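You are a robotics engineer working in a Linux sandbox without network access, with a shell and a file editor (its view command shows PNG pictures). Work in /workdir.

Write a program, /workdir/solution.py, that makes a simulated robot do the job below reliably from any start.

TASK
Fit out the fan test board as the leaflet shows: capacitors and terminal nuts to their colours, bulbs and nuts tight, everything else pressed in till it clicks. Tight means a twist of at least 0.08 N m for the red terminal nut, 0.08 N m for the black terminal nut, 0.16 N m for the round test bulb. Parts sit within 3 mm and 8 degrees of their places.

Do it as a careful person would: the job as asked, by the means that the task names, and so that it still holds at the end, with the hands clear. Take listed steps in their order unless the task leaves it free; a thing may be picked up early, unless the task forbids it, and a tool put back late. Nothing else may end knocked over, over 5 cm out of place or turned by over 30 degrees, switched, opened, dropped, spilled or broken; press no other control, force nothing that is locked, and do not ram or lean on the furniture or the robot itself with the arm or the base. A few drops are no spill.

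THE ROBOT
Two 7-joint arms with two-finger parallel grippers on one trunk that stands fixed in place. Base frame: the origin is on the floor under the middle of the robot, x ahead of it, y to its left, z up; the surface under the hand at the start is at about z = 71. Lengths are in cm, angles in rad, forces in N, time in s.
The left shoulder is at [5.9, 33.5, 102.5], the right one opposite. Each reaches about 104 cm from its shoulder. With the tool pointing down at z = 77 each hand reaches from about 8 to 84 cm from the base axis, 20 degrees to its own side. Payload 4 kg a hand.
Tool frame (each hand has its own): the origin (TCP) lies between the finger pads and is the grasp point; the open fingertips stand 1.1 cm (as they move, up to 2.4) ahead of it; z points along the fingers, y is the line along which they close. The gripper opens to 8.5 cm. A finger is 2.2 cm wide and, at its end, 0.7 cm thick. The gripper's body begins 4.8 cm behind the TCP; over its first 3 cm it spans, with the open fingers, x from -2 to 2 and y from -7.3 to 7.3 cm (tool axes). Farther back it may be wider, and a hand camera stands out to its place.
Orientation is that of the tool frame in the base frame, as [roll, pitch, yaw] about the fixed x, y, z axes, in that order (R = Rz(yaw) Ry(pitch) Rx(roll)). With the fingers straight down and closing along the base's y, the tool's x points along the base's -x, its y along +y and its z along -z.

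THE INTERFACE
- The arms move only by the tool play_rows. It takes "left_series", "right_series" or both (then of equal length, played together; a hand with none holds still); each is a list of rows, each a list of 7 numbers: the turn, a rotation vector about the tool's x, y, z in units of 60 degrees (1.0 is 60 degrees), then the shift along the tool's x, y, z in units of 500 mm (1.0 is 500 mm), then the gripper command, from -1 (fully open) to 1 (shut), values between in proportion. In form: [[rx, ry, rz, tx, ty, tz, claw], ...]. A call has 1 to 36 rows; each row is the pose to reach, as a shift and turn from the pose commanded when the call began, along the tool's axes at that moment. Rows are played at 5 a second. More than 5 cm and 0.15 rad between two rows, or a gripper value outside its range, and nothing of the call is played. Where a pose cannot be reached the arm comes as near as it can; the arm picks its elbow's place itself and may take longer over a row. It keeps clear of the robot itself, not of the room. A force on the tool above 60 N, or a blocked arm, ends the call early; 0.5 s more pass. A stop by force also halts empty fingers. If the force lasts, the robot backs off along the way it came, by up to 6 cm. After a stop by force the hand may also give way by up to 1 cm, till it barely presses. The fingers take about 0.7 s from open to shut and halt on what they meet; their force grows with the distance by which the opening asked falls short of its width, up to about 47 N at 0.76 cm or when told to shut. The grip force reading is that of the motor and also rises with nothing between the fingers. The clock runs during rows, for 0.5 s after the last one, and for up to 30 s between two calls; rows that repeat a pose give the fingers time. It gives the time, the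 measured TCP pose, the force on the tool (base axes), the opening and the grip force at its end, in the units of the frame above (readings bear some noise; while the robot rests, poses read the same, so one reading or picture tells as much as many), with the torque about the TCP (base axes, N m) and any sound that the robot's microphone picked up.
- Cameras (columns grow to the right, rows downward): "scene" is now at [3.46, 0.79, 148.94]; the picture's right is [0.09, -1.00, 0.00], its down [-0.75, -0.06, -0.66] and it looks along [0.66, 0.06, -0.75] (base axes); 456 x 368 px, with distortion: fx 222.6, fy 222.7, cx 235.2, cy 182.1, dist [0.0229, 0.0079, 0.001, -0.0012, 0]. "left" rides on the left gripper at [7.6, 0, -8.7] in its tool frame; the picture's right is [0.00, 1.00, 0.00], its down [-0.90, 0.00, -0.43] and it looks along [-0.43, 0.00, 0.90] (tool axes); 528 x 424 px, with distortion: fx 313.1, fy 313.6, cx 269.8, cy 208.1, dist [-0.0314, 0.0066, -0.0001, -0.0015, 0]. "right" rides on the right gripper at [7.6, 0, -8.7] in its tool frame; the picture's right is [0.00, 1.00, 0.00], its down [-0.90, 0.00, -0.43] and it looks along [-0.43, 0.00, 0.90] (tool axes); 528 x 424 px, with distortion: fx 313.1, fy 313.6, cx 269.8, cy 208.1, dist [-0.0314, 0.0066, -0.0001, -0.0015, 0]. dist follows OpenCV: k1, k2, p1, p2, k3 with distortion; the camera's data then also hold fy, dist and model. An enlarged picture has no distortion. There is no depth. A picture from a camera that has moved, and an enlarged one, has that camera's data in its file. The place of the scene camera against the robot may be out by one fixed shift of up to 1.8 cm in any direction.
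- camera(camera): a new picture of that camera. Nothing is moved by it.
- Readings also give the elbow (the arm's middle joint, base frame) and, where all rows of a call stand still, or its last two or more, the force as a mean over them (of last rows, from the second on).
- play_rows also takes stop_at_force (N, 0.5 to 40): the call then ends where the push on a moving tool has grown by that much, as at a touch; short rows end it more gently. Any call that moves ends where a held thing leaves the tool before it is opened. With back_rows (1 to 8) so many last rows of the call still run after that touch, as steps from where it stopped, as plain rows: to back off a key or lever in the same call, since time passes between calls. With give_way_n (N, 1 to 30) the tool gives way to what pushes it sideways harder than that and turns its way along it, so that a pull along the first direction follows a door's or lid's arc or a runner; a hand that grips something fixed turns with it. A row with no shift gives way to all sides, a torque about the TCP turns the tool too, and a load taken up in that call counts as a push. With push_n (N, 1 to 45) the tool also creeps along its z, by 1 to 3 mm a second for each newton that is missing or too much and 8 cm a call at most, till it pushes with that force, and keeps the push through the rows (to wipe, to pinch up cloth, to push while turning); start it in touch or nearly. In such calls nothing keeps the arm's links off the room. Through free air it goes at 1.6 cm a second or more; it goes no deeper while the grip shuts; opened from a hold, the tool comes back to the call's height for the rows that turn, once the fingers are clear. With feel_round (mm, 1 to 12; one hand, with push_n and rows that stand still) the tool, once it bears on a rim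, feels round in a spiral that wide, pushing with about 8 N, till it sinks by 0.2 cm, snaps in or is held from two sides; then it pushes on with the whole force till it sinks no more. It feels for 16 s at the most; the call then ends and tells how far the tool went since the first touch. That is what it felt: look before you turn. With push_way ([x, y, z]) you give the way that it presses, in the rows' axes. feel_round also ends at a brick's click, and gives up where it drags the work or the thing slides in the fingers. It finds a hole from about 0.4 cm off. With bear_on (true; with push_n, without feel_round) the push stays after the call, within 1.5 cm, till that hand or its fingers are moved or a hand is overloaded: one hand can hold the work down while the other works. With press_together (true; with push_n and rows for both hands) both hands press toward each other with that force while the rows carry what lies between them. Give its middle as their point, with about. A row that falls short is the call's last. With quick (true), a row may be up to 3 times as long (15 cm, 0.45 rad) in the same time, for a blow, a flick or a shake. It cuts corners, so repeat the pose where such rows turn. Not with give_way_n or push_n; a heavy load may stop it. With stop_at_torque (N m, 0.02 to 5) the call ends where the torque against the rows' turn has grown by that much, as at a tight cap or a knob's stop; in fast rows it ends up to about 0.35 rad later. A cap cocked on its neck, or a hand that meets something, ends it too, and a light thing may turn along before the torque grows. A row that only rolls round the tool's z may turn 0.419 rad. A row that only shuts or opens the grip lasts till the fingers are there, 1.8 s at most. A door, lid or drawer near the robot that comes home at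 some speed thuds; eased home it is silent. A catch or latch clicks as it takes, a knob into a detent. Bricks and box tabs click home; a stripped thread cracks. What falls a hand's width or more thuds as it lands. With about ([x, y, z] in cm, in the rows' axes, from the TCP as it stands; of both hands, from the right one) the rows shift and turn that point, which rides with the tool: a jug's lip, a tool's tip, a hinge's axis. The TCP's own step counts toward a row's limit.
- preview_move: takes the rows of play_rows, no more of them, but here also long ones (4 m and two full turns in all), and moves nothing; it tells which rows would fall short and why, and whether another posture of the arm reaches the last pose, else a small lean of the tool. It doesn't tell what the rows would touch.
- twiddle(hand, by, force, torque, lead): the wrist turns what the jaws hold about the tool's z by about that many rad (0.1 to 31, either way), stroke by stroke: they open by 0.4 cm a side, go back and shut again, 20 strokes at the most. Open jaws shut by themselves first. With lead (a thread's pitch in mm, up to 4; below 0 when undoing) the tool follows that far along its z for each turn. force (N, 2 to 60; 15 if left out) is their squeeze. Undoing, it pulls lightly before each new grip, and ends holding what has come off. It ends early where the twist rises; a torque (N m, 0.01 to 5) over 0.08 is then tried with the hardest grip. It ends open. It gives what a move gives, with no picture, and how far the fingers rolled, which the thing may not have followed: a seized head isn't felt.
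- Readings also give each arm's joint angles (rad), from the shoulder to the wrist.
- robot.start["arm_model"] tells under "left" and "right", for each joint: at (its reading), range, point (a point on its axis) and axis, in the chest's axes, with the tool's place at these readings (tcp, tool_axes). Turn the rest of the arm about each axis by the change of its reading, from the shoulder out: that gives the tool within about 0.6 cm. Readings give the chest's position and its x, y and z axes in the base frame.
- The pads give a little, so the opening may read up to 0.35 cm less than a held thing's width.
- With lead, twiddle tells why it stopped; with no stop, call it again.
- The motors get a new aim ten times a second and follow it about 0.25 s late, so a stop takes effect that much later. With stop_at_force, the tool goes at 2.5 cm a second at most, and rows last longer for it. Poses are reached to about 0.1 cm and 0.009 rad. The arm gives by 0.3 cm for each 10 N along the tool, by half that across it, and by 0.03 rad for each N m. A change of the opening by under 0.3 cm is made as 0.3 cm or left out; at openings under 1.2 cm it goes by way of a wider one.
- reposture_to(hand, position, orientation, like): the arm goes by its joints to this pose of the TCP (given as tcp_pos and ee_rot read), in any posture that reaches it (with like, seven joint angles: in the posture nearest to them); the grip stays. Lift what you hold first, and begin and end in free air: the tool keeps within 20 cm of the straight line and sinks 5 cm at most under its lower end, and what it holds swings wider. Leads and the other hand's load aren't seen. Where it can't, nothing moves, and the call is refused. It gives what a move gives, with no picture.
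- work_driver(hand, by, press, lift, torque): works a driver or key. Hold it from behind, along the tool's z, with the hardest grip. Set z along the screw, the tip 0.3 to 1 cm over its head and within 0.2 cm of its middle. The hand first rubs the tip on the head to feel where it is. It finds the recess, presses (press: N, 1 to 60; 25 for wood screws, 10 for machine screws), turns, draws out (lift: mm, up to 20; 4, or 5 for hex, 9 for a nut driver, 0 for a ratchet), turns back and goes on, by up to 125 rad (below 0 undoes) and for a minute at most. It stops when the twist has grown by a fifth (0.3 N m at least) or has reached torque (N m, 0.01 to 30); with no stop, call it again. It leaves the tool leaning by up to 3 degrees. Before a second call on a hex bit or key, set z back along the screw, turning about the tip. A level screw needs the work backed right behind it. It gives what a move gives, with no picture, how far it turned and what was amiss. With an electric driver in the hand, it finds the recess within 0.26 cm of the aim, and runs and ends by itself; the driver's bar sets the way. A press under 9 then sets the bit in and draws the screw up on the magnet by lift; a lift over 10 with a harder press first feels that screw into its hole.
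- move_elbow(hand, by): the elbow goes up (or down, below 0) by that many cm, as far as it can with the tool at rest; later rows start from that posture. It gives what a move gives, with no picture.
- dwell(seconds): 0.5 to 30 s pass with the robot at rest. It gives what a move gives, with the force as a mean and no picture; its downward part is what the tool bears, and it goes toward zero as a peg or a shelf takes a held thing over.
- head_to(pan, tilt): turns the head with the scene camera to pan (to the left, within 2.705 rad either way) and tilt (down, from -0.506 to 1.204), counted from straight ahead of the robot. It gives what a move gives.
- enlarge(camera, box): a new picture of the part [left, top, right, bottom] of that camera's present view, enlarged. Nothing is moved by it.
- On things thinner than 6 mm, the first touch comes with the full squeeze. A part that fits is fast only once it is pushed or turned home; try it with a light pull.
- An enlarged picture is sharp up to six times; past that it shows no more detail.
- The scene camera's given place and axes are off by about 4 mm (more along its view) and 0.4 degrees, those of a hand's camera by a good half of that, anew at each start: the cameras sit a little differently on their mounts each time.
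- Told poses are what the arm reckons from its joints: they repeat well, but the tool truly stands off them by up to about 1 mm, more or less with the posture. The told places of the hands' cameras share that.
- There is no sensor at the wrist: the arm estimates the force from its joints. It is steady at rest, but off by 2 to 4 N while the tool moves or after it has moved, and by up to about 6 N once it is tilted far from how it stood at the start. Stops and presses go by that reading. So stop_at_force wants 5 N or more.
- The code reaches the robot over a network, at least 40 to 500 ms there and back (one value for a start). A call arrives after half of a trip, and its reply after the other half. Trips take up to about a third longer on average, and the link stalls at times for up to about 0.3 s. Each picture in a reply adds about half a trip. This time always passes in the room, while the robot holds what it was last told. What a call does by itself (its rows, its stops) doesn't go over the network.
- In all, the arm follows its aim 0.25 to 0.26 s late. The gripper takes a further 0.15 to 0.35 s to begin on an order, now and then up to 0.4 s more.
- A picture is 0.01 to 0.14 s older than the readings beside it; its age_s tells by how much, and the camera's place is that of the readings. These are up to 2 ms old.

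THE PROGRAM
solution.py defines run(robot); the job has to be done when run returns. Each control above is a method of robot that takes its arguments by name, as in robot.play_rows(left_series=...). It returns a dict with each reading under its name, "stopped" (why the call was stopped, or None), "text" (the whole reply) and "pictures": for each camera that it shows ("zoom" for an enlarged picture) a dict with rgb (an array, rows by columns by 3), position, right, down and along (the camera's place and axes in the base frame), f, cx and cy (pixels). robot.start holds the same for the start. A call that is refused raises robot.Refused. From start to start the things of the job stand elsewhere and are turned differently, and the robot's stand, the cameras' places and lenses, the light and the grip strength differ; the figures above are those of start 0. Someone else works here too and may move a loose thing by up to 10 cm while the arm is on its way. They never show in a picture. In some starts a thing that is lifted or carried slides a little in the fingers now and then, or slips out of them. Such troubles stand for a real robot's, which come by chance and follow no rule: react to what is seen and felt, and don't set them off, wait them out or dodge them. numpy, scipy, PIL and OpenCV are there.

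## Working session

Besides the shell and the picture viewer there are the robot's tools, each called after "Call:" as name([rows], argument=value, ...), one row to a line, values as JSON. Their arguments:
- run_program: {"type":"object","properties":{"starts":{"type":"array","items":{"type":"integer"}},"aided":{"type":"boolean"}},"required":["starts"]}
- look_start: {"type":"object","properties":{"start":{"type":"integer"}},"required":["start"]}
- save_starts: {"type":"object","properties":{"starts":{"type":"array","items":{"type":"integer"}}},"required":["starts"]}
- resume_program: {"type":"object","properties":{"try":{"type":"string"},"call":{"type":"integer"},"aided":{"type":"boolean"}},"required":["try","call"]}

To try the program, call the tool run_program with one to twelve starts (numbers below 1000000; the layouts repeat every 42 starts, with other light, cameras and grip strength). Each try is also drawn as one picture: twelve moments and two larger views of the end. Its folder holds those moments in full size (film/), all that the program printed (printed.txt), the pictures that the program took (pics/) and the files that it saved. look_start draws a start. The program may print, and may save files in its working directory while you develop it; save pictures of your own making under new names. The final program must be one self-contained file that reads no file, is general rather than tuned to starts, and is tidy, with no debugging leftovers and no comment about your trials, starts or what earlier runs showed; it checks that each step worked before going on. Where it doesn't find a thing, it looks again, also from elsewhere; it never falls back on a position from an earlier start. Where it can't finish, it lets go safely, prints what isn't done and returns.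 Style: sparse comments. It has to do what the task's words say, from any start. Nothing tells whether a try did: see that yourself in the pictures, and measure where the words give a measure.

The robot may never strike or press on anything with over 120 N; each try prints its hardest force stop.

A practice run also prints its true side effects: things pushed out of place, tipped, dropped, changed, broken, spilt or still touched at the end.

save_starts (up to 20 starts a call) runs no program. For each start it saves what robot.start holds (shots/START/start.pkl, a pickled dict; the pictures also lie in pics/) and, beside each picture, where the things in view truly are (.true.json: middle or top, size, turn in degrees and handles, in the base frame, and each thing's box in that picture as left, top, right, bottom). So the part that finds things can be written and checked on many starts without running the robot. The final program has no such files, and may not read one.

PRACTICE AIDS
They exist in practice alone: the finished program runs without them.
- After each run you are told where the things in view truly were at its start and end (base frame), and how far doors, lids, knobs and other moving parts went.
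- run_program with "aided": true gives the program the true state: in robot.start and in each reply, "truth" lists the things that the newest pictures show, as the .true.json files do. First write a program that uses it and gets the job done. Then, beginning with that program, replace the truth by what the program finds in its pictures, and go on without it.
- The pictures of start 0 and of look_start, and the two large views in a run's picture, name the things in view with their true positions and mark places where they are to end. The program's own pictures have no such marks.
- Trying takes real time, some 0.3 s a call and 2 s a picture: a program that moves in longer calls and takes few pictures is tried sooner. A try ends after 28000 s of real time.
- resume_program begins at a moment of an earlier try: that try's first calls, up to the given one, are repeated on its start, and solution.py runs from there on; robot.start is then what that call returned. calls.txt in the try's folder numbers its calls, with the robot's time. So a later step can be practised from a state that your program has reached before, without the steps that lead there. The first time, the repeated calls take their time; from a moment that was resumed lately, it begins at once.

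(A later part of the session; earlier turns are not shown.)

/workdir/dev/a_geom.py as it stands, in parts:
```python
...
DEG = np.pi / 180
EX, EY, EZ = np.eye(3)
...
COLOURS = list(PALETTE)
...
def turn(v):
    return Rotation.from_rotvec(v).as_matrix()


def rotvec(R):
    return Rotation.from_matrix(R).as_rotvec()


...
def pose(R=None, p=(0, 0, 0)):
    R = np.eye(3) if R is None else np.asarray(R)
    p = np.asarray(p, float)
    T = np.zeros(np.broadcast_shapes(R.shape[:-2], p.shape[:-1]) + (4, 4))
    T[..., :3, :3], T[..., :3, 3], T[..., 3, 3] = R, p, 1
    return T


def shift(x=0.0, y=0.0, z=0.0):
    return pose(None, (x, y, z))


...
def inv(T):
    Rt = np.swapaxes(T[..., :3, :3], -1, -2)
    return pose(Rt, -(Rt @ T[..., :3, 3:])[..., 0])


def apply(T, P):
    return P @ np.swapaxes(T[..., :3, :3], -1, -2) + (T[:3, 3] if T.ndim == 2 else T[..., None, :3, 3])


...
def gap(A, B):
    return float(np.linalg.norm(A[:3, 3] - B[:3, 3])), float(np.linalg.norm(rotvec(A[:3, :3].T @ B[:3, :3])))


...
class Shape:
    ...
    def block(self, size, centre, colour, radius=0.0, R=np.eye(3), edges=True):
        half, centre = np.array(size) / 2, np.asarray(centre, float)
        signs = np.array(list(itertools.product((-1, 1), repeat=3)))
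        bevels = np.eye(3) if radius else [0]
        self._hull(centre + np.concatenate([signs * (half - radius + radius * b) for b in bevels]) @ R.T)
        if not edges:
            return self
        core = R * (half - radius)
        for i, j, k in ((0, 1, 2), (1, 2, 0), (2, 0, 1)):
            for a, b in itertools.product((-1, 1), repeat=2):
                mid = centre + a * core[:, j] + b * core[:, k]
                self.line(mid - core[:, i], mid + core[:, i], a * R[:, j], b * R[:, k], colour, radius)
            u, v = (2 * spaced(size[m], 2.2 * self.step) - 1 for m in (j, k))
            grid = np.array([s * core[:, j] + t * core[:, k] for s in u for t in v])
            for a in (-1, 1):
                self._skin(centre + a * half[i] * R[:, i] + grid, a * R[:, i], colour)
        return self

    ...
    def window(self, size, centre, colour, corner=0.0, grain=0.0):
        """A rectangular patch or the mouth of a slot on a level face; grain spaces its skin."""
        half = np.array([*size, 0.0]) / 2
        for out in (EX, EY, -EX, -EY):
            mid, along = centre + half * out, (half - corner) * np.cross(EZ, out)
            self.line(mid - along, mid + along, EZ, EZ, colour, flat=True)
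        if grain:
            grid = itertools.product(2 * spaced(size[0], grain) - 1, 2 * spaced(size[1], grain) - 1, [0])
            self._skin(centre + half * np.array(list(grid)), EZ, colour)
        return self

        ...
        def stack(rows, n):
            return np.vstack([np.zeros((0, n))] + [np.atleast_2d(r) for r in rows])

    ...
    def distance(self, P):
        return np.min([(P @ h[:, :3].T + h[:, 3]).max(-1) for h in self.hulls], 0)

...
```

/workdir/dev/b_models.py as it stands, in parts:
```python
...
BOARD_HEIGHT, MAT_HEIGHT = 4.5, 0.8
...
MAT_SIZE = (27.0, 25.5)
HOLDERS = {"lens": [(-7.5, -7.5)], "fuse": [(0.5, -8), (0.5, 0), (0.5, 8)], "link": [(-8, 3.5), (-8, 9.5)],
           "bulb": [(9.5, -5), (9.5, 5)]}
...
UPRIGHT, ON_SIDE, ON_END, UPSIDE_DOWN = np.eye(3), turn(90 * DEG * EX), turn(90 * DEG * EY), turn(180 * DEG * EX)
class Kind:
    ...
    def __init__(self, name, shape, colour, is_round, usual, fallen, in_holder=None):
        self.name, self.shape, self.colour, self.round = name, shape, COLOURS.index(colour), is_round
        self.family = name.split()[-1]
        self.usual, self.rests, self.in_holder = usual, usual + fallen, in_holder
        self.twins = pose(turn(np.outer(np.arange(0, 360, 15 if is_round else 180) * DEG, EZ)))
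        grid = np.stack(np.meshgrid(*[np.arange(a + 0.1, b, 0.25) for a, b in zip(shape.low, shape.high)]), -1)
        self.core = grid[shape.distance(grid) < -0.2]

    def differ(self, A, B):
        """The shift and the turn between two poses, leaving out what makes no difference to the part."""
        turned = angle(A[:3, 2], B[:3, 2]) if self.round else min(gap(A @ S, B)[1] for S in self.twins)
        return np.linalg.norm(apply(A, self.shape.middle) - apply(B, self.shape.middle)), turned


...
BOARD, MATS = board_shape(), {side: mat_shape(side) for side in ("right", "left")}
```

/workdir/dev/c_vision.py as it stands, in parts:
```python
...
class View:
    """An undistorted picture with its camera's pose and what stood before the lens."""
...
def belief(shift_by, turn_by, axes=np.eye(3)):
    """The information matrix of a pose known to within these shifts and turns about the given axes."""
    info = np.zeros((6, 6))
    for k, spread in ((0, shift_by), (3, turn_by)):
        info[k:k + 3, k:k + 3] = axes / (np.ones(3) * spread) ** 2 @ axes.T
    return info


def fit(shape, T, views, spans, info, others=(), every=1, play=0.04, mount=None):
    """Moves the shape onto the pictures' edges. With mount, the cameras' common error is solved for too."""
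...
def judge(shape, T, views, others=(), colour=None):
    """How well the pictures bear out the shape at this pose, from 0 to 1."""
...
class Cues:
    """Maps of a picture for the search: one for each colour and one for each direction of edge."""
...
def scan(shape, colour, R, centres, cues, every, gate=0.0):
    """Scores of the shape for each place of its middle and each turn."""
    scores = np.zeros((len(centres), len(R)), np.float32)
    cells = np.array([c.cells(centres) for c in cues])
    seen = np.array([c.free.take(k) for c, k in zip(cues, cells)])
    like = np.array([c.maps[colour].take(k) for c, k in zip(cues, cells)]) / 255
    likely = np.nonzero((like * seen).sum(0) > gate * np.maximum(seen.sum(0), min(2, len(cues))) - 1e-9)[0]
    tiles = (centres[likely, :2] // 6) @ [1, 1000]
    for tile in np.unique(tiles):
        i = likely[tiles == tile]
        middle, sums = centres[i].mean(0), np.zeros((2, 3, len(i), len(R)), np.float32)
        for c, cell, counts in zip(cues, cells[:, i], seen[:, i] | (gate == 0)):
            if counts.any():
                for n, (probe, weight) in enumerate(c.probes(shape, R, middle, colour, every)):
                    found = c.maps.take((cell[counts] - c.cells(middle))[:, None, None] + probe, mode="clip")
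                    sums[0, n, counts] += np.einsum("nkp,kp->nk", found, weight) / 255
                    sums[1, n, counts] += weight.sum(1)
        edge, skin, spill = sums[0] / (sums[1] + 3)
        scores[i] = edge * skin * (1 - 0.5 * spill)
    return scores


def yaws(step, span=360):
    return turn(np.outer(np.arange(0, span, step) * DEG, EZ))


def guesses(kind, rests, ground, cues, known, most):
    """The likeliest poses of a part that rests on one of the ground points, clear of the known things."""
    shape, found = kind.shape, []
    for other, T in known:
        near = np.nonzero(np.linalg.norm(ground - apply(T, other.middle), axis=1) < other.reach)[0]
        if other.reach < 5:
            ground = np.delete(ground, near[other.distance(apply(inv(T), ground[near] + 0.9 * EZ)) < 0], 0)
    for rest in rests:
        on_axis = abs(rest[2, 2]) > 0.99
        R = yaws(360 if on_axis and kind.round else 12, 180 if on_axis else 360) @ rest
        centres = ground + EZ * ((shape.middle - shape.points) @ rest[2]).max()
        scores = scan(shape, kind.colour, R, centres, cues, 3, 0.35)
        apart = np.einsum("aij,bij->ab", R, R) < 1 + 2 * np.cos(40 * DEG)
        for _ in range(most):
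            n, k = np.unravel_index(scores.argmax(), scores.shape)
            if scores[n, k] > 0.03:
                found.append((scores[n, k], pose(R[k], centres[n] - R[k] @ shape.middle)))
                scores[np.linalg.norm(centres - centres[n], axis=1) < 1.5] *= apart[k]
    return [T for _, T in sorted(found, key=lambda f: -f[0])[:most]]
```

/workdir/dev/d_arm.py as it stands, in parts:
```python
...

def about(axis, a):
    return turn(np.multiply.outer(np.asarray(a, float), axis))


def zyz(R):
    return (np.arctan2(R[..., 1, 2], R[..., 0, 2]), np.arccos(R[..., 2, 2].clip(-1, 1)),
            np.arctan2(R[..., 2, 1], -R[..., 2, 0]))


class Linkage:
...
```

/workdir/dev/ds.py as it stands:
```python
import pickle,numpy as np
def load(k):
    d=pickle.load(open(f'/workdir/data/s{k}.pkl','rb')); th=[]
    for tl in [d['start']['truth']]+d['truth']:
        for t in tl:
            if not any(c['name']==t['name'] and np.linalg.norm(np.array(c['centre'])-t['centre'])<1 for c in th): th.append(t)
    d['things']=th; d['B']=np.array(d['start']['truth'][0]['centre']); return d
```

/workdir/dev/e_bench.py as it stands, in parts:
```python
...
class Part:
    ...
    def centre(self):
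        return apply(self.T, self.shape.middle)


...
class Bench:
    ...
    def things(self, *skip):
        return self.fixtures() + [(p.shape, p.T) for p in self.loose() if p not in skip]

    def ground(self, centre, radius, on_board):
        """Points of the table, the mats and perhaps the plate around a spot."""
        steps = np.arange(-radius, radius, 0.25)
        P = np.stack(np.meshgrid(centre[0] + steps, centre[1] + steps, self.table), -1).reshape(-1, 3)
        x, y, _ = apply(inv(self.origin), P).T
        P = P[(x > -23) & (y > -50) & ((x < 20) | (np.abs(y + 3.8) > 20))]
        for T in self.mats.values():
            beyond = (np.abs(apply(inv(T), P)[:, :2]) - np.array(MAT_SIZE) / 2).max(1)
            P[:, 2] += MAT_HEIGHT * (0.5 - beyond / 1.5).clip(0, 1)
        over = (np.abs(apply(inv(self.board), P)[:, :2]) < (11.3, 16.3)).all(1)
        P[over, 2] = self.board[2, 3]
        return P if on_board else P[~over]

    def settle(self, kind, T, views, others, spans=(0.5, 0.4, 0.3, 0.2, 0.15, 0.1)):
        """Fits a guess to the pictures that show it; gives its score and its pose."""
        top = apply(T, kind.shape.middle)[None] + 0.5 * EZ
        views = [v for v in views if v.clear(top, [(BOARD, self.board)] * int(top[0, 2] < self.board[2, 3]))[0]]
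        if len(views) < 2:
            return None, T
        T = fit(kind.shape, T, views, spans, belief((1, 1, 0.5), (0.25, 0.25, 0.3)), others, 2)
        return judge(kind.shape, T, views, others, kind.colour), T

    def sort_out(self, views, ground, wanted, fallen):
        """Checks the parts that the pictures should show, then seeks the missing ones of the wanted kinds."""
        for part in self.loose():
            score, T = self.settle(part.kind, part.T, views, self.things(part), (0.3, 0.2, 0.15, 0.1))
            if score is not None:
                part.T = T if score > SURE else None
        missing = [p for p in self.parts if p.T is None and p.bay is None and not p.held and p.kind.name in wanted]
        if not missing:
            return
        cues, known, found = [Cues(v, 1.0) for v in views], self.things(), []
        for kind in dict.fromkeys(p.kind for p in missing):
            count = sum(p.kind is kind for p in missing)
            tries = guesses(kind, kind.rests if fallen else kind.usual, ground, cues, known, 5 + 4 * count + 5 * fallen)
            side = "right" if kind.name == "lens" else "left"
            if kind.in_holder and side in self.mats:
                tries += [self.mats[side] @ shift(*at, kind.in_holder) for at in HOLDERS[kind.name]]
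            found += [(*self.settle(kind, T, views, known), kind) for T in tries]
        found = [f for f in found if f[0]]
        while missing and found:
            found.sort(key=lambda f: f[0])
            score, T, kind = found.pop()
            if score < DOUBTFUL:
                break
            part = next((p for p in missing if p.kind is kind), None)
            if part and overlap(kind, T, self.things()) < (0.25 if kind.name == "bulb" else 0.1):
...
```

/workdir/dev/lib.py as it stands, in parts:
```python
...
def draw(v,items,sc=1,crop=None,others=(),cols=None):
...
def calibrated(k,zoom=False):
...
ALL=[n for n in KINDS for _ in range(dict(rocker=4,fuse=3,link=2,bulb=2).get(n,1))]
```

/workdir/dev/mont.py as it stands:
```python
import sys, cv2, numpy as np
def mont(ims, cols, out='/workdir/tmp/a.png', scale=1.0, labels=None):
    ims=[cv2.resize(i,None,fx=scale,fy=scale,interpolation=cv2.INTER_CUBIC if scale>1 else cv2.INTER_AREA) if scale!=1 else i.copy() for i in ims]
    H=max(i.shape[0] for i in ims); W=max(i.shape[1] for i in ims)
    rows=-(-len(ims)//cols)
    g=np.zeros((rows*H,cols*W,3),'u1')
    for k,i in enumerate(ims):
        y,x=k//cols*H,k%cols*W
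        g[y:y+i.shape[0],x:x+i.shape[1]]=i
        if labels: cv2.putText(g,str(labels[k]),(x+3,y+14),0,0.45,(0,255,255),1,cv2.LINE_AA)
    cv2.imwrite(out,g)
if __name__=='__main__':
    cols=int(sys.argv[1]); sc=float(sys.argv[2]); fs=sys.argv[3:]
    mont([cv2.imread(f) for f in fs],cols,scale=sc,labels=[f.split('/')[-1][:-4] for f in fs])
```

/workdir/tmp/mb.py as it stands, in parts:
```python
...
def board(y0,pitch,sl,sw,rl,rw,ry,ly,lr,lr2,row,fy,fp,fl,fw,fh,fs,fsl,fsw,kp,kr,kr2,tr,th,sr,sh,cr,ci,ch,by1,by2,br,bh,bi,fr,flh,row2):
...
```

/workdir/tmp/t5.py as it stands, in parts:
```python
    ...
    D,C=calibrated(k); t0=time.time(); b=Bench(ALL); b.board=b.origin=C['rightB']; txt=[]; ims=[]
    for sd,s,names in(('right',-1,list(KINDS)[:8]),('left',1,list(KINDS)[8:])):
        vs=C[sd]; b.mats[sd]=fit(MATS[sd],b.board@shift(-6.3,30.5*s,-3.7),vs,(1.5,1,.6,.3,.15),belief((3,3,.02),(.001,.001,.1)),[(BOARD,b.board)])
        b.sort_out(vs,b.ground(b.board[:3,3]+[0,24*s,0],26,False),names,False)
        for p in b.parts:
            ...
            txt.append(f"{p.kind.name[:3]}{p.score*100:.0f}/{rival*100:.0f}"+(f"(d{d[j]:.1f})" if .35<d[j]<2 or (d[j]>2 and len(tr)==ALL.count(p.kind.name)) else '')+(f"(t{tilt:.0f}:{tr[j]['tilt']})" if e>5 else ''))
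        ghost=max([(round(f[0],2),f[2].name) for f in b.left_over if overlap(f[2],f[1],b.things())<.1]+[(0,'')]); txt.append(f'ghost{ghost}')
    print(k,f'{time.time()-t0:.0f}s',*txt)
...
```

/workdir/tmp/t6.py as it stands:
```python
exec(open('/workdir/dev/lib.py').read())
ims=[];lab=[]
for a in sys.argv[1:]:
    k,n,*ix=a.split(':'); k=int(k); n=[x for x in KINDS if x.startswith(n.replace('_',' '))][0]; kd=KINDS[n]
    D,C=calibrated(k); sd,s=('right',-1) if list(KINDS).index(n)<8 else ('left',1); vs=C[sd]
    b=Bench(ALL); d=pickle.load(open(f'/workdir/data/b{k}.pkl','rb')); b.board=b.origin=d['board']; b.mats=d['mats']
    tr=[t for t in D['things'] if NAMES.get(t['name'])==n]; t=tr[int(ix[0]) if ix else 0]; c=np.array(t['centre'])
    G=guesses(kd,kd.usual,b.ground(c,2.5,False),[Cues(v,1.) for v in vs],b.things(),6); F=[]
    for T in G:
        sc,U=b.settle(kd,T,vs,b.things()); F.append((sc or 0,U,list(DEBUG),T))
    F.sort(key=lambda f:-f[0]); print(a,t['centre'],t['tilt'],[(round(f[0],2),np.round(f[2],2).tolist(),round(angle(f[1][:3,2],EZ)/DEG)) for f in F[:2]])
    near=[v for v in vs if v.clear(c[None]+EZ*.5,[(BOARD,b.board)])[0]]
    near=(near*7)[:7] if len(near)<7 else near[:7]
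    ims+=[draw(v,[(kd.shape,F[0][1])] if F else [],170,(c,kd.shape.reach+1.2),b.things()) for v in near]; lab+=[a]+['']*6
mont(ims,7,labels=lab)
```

View /workdir/tmp/a.png

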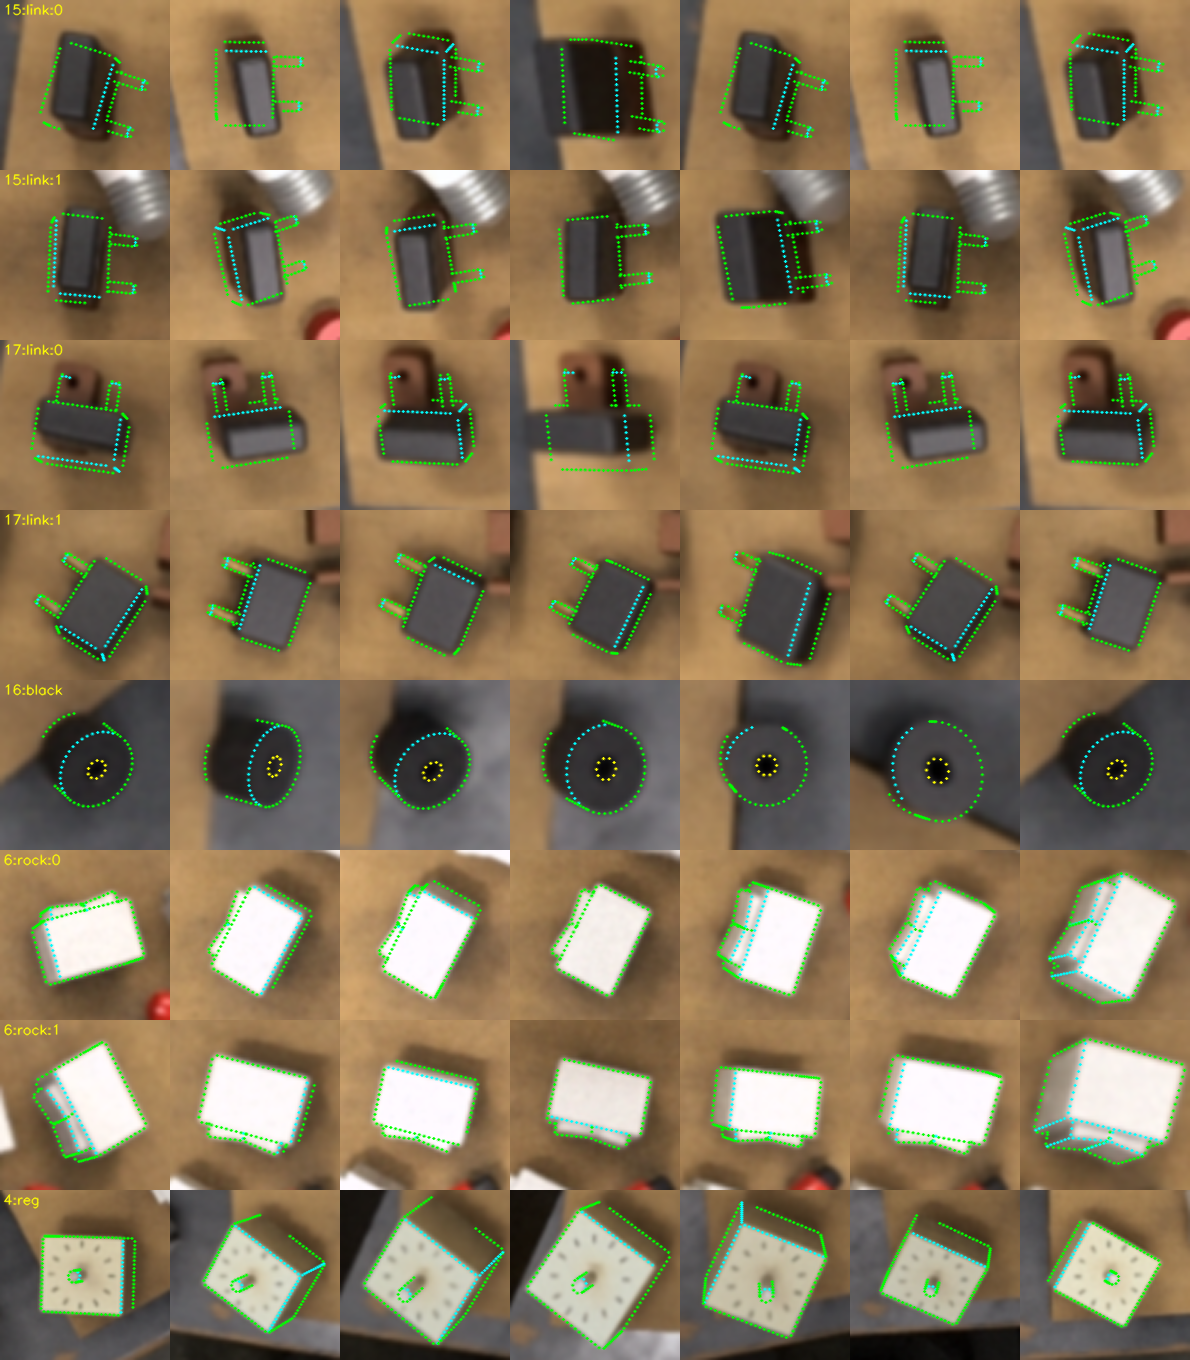

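```bash
cd /workdir; python3 - <<'E'
s=open('dev/c_vision.py').read()
a=s.index('def guesses')
s=s[:a]+'''def grid(centre, radius, step):
    steps = np.arange(-radius, radius + 1e-6, step)
    return np.stack(np.meshgrid(steps, steps, 0), -1).reshape(-1, 3) + centre


def locate(shape, colour, T, views, radius, swivel, others=()):
    """Seeks a large level thing within radius and swivel of the pose T; gives its score and its pose."""
    colour, R = COLOURS.index(colour), about(EZ, np.arange(-swivel, swivel + 1, 3) * DEG) @ T[:3, :3]
    centres = grid(apply(T, shape.middle), radius, 0.8)
    scores = scan(shape, colour, R, centres, [Cues(v, 2.0) for v in views], 5)
    found = []
    for _ in range(3):
        n, k = np.unravel_index(scores.argmax(), scores.shape)
        scores[np.linalg.norm(centres - centres[n], axis=1) < 2] = 0
        U = fit(shape, pose(R[k], centres[n] - R[k] @ shape.middle), views, (1.2, 1, 0.7, 0.5, 0.3, 0.2),
                belief((3, 3, 0.05), (0.001, 0.001, 0.1)), others, 2, 0.15)
        found.append((judge(shape, U, views, others, colour), U))
    return max(found, key=lambda f: f[0])


def guesses(kind, places, cues, most):
    """The likeliest poses of a part. Places lists how it may rest, how that leans, and on which ground points."""
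    shape, found = kind.shape, []
    for rest, lean, ground in places:
        on_axis = abs(rest[2, 2]) > 0.99
        R = lean @ yaws(360 if on_axis and kind.round else 12, 180 if on_axis else 360) @ rest
        centres = ground + lean[:, 2] * ((shape.middle - shape.points) @ rest[2]).max()
        scores = scan(shape, kind.colour, R, centres, cues, 3, 0.3)
        alike = np.einsum("aij,bij->ab", R, R) > 1 + 2 * np.cos(40 * DEG)
        while scores.size and scores.max() > 0.03 and sum(f[2] is ground for f in found) < 2 * most:
            n, k = np.unravel_index(scores.argmax(), scores.shape)
            found.append((scores[n, k], pose(R[k], centres[n] - R[k] @ shape.middle), ground))
            scores[np.linalg.norm(centres - centres[n], axis=1) < 1.5] *= ~alike[k]
    best = []
    for _, T, _ in sorted(found, key=lambda f: -f[0]):
        if len(best) < most and all(np.any(np.greater(kind.differ(T, U), (0.7, 0.2))) for U in best):
            best.append(T)
    return best
'''
s=s.replace('''        while scores.size and scores.max() > 0.03 and sum(f[2] is ground for f in found) < 2 * most:
            n, k = np.unravel_index(scores.argmax(), scores.shape)
            found.append((scores[n, k], pose(R[k], centres[n] - R[k] @ shape.middle), ground))
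''','''        for _ in range(most):
            if scores.max(initial=0) < 0.03:
                break
            n, k = np.unravel_index(scores.argmax(), scores.shape)
            found.append((scores[n, k], pose(R[k], centres[n] - R[k] @ shape.middle)))
''').replace("for _, T, _ in sorted(found","for _, T in sorted(found")
s=s.replace('''    scores = np.zeros((len(centres), len(R)), np.float32)
    cells = np.array([c.cells(centres) for c in cues])
''','''    scores = np.zeros((len(centres), len(R)), np.float32)
    cells = np.array([c.cells(centres) for c in cues], int)
''')
s=s.replace('''def yaws(step, span=360):
    return turn(np.outer(np.arange(0, span, step) * DEG, EZ))


''','')
open('dev/c_vision.py','w').write(s)
s=open('dev/a_geom.py').read()
s=s.replace('''def rotvec(R):''','''def about(axis, a):
    return turn(np.multiply.outer(np.asarray(a, float), axis))


def yaws(step, span=360):
    return about(EZ, np.arange(0, span, step) * DEG)


def rotvec(R):''')
open('dev/a_geom.py','w').write(s)
s=open('dev/d_arm.py').read()
s=s.replace('''def about(axis, a):
    return turn(np.multiply.outer(np.asarray(a, float), axis))


''','')
open('dev/d_arm.py','w').write(s)
s=open('dev/b_models.py').read()
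s=s.replace("pose(turn(np.outer(np.arange(0, 360, 15 if is_round else 180) * DEG, EZ)))","pose(yaws(15 if is_round else 180))").replace("grid = np.stack(np.meshgrid(*[np.arange(a + 0.1","inside = np.stack(np.meshgrid(*[np.arange(a + 0.1").replace("self.core = grid[shape.distance(grid) < -0.2]","self.core = inside[shape.distance(inside) < -0.2]")
open('dev/b_models.py','w').write(s)
s=open('dev/a_geom.py').read()
s=s.replace("grid = np.array([s * core","patch = np.array([s * core").replace("R[:, i] + grid, a","R[:, i] + patch, a").replace("            grid = itertools.product(2","            patch = itertools.product(2").replace("list(grid)","list(patch)")
open('dev/a_geom.py','w').write(s)
s=open('dev/e_bench.py').read()
a=s.index('    def ground('); b=s.index('    def settle')
s=s[:a]+'''    def grounds(self, centre, radius, on_board):
        """Free points of the table, the mats and perhaps the plate around a spot, grouped by how a part leans there."""
        P = grid([*centre[:2], self.table], radius, 0.25)
        x, y, _ = apply(inv(self.origin), P).T
        P = P[(x > -23) & (y > -50) & ((x < 20) | (np.abs(y + 3.8) > 21))]
        over = (np.abs(apply(inv(self.board), P)[:, :2]) < (11.3, 16.3)).all(1)
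        P[over, 2] = self.board[2, 3]
        P = P if on_board else P[~over]
        for shape, T in self.things():
            if shape.reach < 5:
                near = np.nonzero(np.linalg.norm(P - apply(T, shape.middle), axis=1) < shape.reach)[0]
                P = np.delete(P, near[shape.distance(apply(inv(T), P[near] + 1.1 * EZ)) < 0], 0)
        slopes = []
        for T in self.mats.values():
            beyond = apply(inv(T), P)[:, [0, 1, 0, 1]] * (1, 1, -1, -1) - np.tile(MAT_SIZE, 2) / 2
            for k, out in enumerate((EX, EY, -EX, -EY)):
                edge = (beyond.argmax(1) == k) & (np.abs(beyond[:, k] - 0.5) < 1.2) & (P[:, 2] < T[2, 3])
                slopes.append((about(T[:3, :3] @ np.cross(EZ, out), 18 * DEG),
                               P[edge] + np.outer(MAT_HEIGHT - 0.33 * beyond[edge, k], EZ)))
            P[:, 2] = np.maximum(P[:, 2], T[2, 3] * (beyond.max(1) < 0.2))
        return [(UPRIGHT, P), *slopes]

    def places(self, kind, grounds, fallen):
        places = [(rest, *ground) for rest in (kind.rests if fallen else kind.usual) for ground in grounds]
        mat = self.mats.get("right" if kind.name == "lens" else "left")
        if kind.in_holder and mat is not None:
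            spots = [grid(apply(mat, np.array([*at, kind.in_holder + kind.shape.low[2]])), 1.25 * (kind.name == "link"), 0.25)
                     for at in HOLDERS[kind.name]]
            places.append((UPRIGHT, UPRIGHT, np.vstack(spots)))
        return places

'''+s[b:]
a=s.index('            tries = guesses'); b=s.index('            found += [(*self')
s=s[:a]+'''            tries = guesses(kind, self.places(kind, grounds, fallen), cues, 8 + 5 * count + 6 * fallen)
'''+s[b:]
s=s.replace("def sort_out(self, views, ground, wanted, fallen):","def sort_out(self, views, centre, radius, wanted, fallen):").replace("        cues, known, found = [Cues(v, 1.0) for v in views], self.things(), []\n","        cues, known, found = [Cues(v, 1.0) for v in views], self.things(), []\n        grounds = self.grounds(centre, radius, fallen)\n")
open('dev/e_bench.py','w').write(s)
s=open('tmp/t5.py').read()
s=s.replace("b.mats[sd]=fit(MATS[sd],b.board@shift(-6.3,30.5*s,-3.7),vs,(1.5,1,.6,.3,.15),belief((3,3,.02),(.001,.001,.1)),[(BOARD,b.board)])","sc,b.mats[sd]=locate(MATS[sd],'mat',b.board@shift(-6.3,30.5*s,-3.7),vs[:5],6,12,[(BOARD,b.board)]); txt.append(f'M{sc:.2f}')").replace("b.ground(b.board[:3,3]+[0,24*s,0],26,False)","b.board[:3,3]+[0,24*s,0],26")
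s=s.replace("    for sd,s,names in","    for nm,p in(('S',D['scene']),('S0',D['start']['pictures']['scene'])):\n        sc,U=locate(BOARD,'plate',shift(62,0,75.5),[View(p)],24,12); txt.append(f'{nm}{sc:.2f}/{gap(U,b.board)[0]:.1f}')\n    for sd,s,names in")
s=s.replace("ghost{ghost}","gh{ghost[0]}{ghost[1][:5]}")
open('tmp/t5.py','w').write(s)
s=open('tmp/t6.py').read()
s=s.replace("guesses(kd,kd.usual,b.ground(c,2.5,False),[Cues(v,1.) for v in vs],b.things(),6)","guesses(kd,b.places(kd,b.grounds(c,2.5,False),False),[Cues(v,1.) for v in vs],8)")
open('tmp/t6.py','w').write(s)
E
(python3 tmp/t5.py 0 1 2 3 4 5 6 7 8 9 > tmp/o1.txt &  python3 tmp/t5.py 10 11 12 13 14 15 16 17 18 19 > tmp/o2.txt; wait); cat tmp/o1.txt tmp/o2.txt
```

```text
0 19s S0.18/1.1 S00.23/1.1 M0.63 roc68/33 roc61/38 roc49/35(t83:90) roc46/35 reg49/32 kno43/0 len46/30 whi73/42 yel46/34 blu56/42 gre43/36 gh0.13knob M0.42 fus58/18 fus50/22 fus40/16 lin52/32 lin41/33 red51/0 bla66/16 bul55/0 bul49/24 gh0.26black
1 23s S0.26/1.5 S00.28/1.9 M0.58 roc62/31 roc58/27 roc55/27 roc34/28 reg41/26 kno68/0 len43/23 whi51/34 yel56/33 blu63/20 gre59/30 gh0.09knob M0.55 fus57/27 fus47/26 fus37/30 lin55/27(t96:90) lin34/26 red58/0 bla62/16 bul70/0 bul41/29 gh0.19black
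2 22s S0.27/0.6 S00.17/1.0 M0.62 roc67/24 roc59/32 roc47/37 roc41/34 reg48/29 kno65/0 len39/24 whi54/37 yel48/27 blu67/20 gre62/18 gh0 M0.41 fus59/25 fus53/21 fus45/27 lin40/30 lin31/28 red59/0 bla70/22 bul65/0 bul60/0 gh0.21black
3 23s S0.29/1.2 S00.30/1.8 M0.64 roc68/30 roc61/37 roc57/37 roc51/36 reg41/27 kno63/0 len44/23 whi64/32 yel45/32 blu59/30 gre49/33 gh0.08knob M0.47 fus53/28 fus52/22 fus38/30 lin53/35 lin53/26 red53/0 bla73/18 bul59/0 bul58/18 gh0.19link
4 23s S0.27/1.0 S00.28/1.3 M0.61 roc62/33 roc57/30 roc49/29 roc36/31 reg33/32 kno51/20 len49/32 whi50/33 yel52/21 blu52/30 gre53/20 gh0.11lens M0.40 fus55/21 fus54/25 fus49/22 lin52/18 lin41/30 red53/0 bla61/16 bul63/20 bul54/28 gh0.18black
5 22s S0.29/0.2 S00.31/0.7 M0.61 roc58/26 roc57/38 roc49/36 roc48/37 reg39/33 kno55/0 len47/22 whi60/35 yel62/38 blu65/21 gre49/31 gh0.12knob M0.46 fus49/28 fus47/22 fus37/21 lin57/20 lin53/18 red57/0 bla51/19 bul71/23 bul47/31 gh0.15black
6 22s S0.25/0.4 S00.30/0.8 M0.66 roc71/33 roc64/26 roc54/32 roc35/33(t112:90) reg51/33 kno68/0 len49/27 whi65/25 yel60/32 blu60/23 gre61/27 gh0.15knob M0.48 fus59/16 fus53/21 fus50/19 lin41/18 lin41/17 red61/0 bla43/0 bul62/0 bulb MISSING gh0.21black
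7 21s S0.27/0.9 S00.33/1.1 M0.56 roc63/39 roc59/44 roc57/43 roc47/41 reg58/40 kno50/0 len47/21 whi59/37(t85:90) yel53/32 blu56/21 gre60/44 gh0 M0.49 fus56/23 fus49/28 fus48/24 lin44/20 lin41/32 red60/0 bla36/0 bul74/13(d0.4)(t9:0) bul68/0 gh0.19bulb
8 23s S0.22/1.1 S00.28/1.3 M0.53 roc59/27 roc59/33 roc54/36 roc53/35 reg45/28 kno56/0 len38/27 whi65/38(d0.4) yel61/30 blu56/18 gre49/25(d0.7) gh0.09knob M0.30 fus48/19 fus48/23 fus45/23 lin44/14 lin41/39(t96:90) red46/0 bla49/17 bul54/0 bul43/15(d0.7) gh0.19black
9 24s S0.36/0.6 S00.31/0.7 M0.65 roc74/35 roc58/38 roc50/37 roc43/37 reg40/24 kno70/0 len52/27 whi74/38 yel50/30 blu67/26 gre61/19 gh0.12knob M0.45 fus55/27 fus54/27 fus49/21 lin55/37(t85:90) lin39/33 red64/0 bla50/19 bul74/15 bul61/0 gh0.19fuse
10 18s S0.42/0.8 S00.32/0.9 M0.65 roc83/34 roc65/24 roc61/38 roc58/34 reg49/35 kno54/25 len43/21 whi71/34 yel62/40 blu53/26 gre48/21 gh0.1knob M0.41 fus56/26 fus53/26 fus50/21 lin48/34(t74:90) lin47/34 red57/0 bla51/16 bul73/18 bul73/21 gh0.16link
11 24s S0.36/0.2 S00.34/0.2 M0.61 roc62/45 roc60/41 roc56/42 roc53/41 reg52/36 kno72/0 len47/24 whi78/37 yel48/10 blu57/30 gre56/41 gh0.11knob M0.45 fus60/23 fus53/17 fus44/28 lin40/26 lin32/24 red60/0 bla48/0 bul64/0(d0.4)(t6:0) bul48/24(d0.4)(t75:80) gh0.23black
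12 24s S0.25/0.9 S00.27/1.5 M0.61 roc78/47 roc62/40 roc60/47 roc56/39 reg60/33 kno54/0 len53/26 whi72/34 yel55/46 blu58/46 gre66/46 gh0.15knob M0.44 fus57/25 fus57/19 fus53/29 lin49/42 lin46/44 red52/0 bla59/17 bul58/20 bul47/27 gh0.16link
13 25s S0.28/0.9 S00.30/0.7 M0.60 roc70/25 roc61/33 roc59/33 roc43/30 reg42/29 kno65/0 len42/21 whi65/31 yel40/38 blu52/21 gre64/26 gh0.15white M0.43 fus57/23 fus53/18 fus42/26 lin48/17 lin28/20 red60/0 bla63/16 bul72/18 bul48/24 gh0.22black
14 23s S0.29/1.0 S00.26/1.6 M0.59 roc61/26 roc59/32 roc56/35 roc55/40 reg48/36 kno62/0 len43/20 whi65/26 yel54/35 blu53/24 gre52/26 gh0.35white M0.44 fus53/27 fus53/26 fus51/22 lin51/19 lin39/28(t83:90) red62/0 bla36/0 bul65/0 bul57/0(t5:0) gh0.3fuse
15 22s S0.26/0.3 S00.32/0.6 M0.54 roc55/29 roc54/35 roc49/30 roc43/35 reg36/24 kno58/0 len39/20(t84:90) whi39/29 yel45/26 blu45/11 gre43/29 gh0.15knob M0.47 fus55/19 fus51/23 fus50/24 lin50/18(t7:0) lin50/16 red58/0 bla53/0 bul50/28 bul29/17 gh0.27link
16 22s S0.24/1.7 S00.24/2.2 M0.61 roc55/34 roc55/31 roc53/30 roc38/36 reg51/29 kno69/0 len43/22 whi65/25 yel62/25 blu56/31 gre56/37 gh0.11knob M0.53 fus56/20 fus56/23 fus49/23 lin54/24 lin30/23(t96:90) red57/0 bla49/18 bul67/0 bul65/0 gh0.19bulb
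17 22s S0.26/1.7 S00.30/2.4 M0.59 roc69/38 roc60/40 roc56/40 roc49/38 reg45/33 kno68/0 len45/22 whi58/34 yel48/43 blu64/40 gre59/27 gh0.1knob M0.45 fus50/26 fus49/21 fus40/18 lin55/16 lin51/36(t83:90) red58/0 bla50/18 bul70/0 bul51/26 gh0.2black
18 22s S0.23/1.3 S00.25/1.7 M0.61 roc60/43 roc59/43 roc58/43 roc58/45 reg52/32 kno70/0 len48/25 whi80/44 yel56/45 blu56/45 gre69/42 gh0.12knob M0.49 fus59/25 fus48/31 fus46/16 lin55/31 lin32/27 red58/0 bla51/27 bul66/0 bul61/0 gh0.24link
19 24s S0.21/0.4 S00.25/0.2 M0.63 roc65/36 roc56/32 roc51/34 roc45/34 reg50/28 kno39/0 len37/22 whi61/28 yel49/17 blu51/33 gre51/20(d0.4) gh0.1knob M0.47 fus49/23 fus47/22 fus44/21 lin50/18 lin43/35 red52/0 bla64/20 bul60/0 bul60/0 gh0.17bulb
```

```bash
cd /workdir; cat > tmp/t9.py <<'E'
exec(open('/workdir/dev/lib.py').read())
ims=[]
for a in sys.argv[1:]:
    k,sd,i=a.split(':'); k=int(k); D,C=calibrated(k); d=pickle.load(open(f'/workdir/data/b{k}.pkl','rb'))
    items=[(KINDS[n].shape,T) for n,T in zip(ALL,d['T']) if T is not None]
    im=draw(C[sd][int(i)],items,2,others=items+[(BOARD,d['board'])]); ims.append(im[:560])
mont(ims,2,scale=.75,labels=sys.argv[1:])
E
python3 tmp/t9.py 6:left:0 6:right:0 14:left:0 14:right:3 15:left:1 12:left:1 10:left:1 8:right:3
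```

```text
(no output)
```

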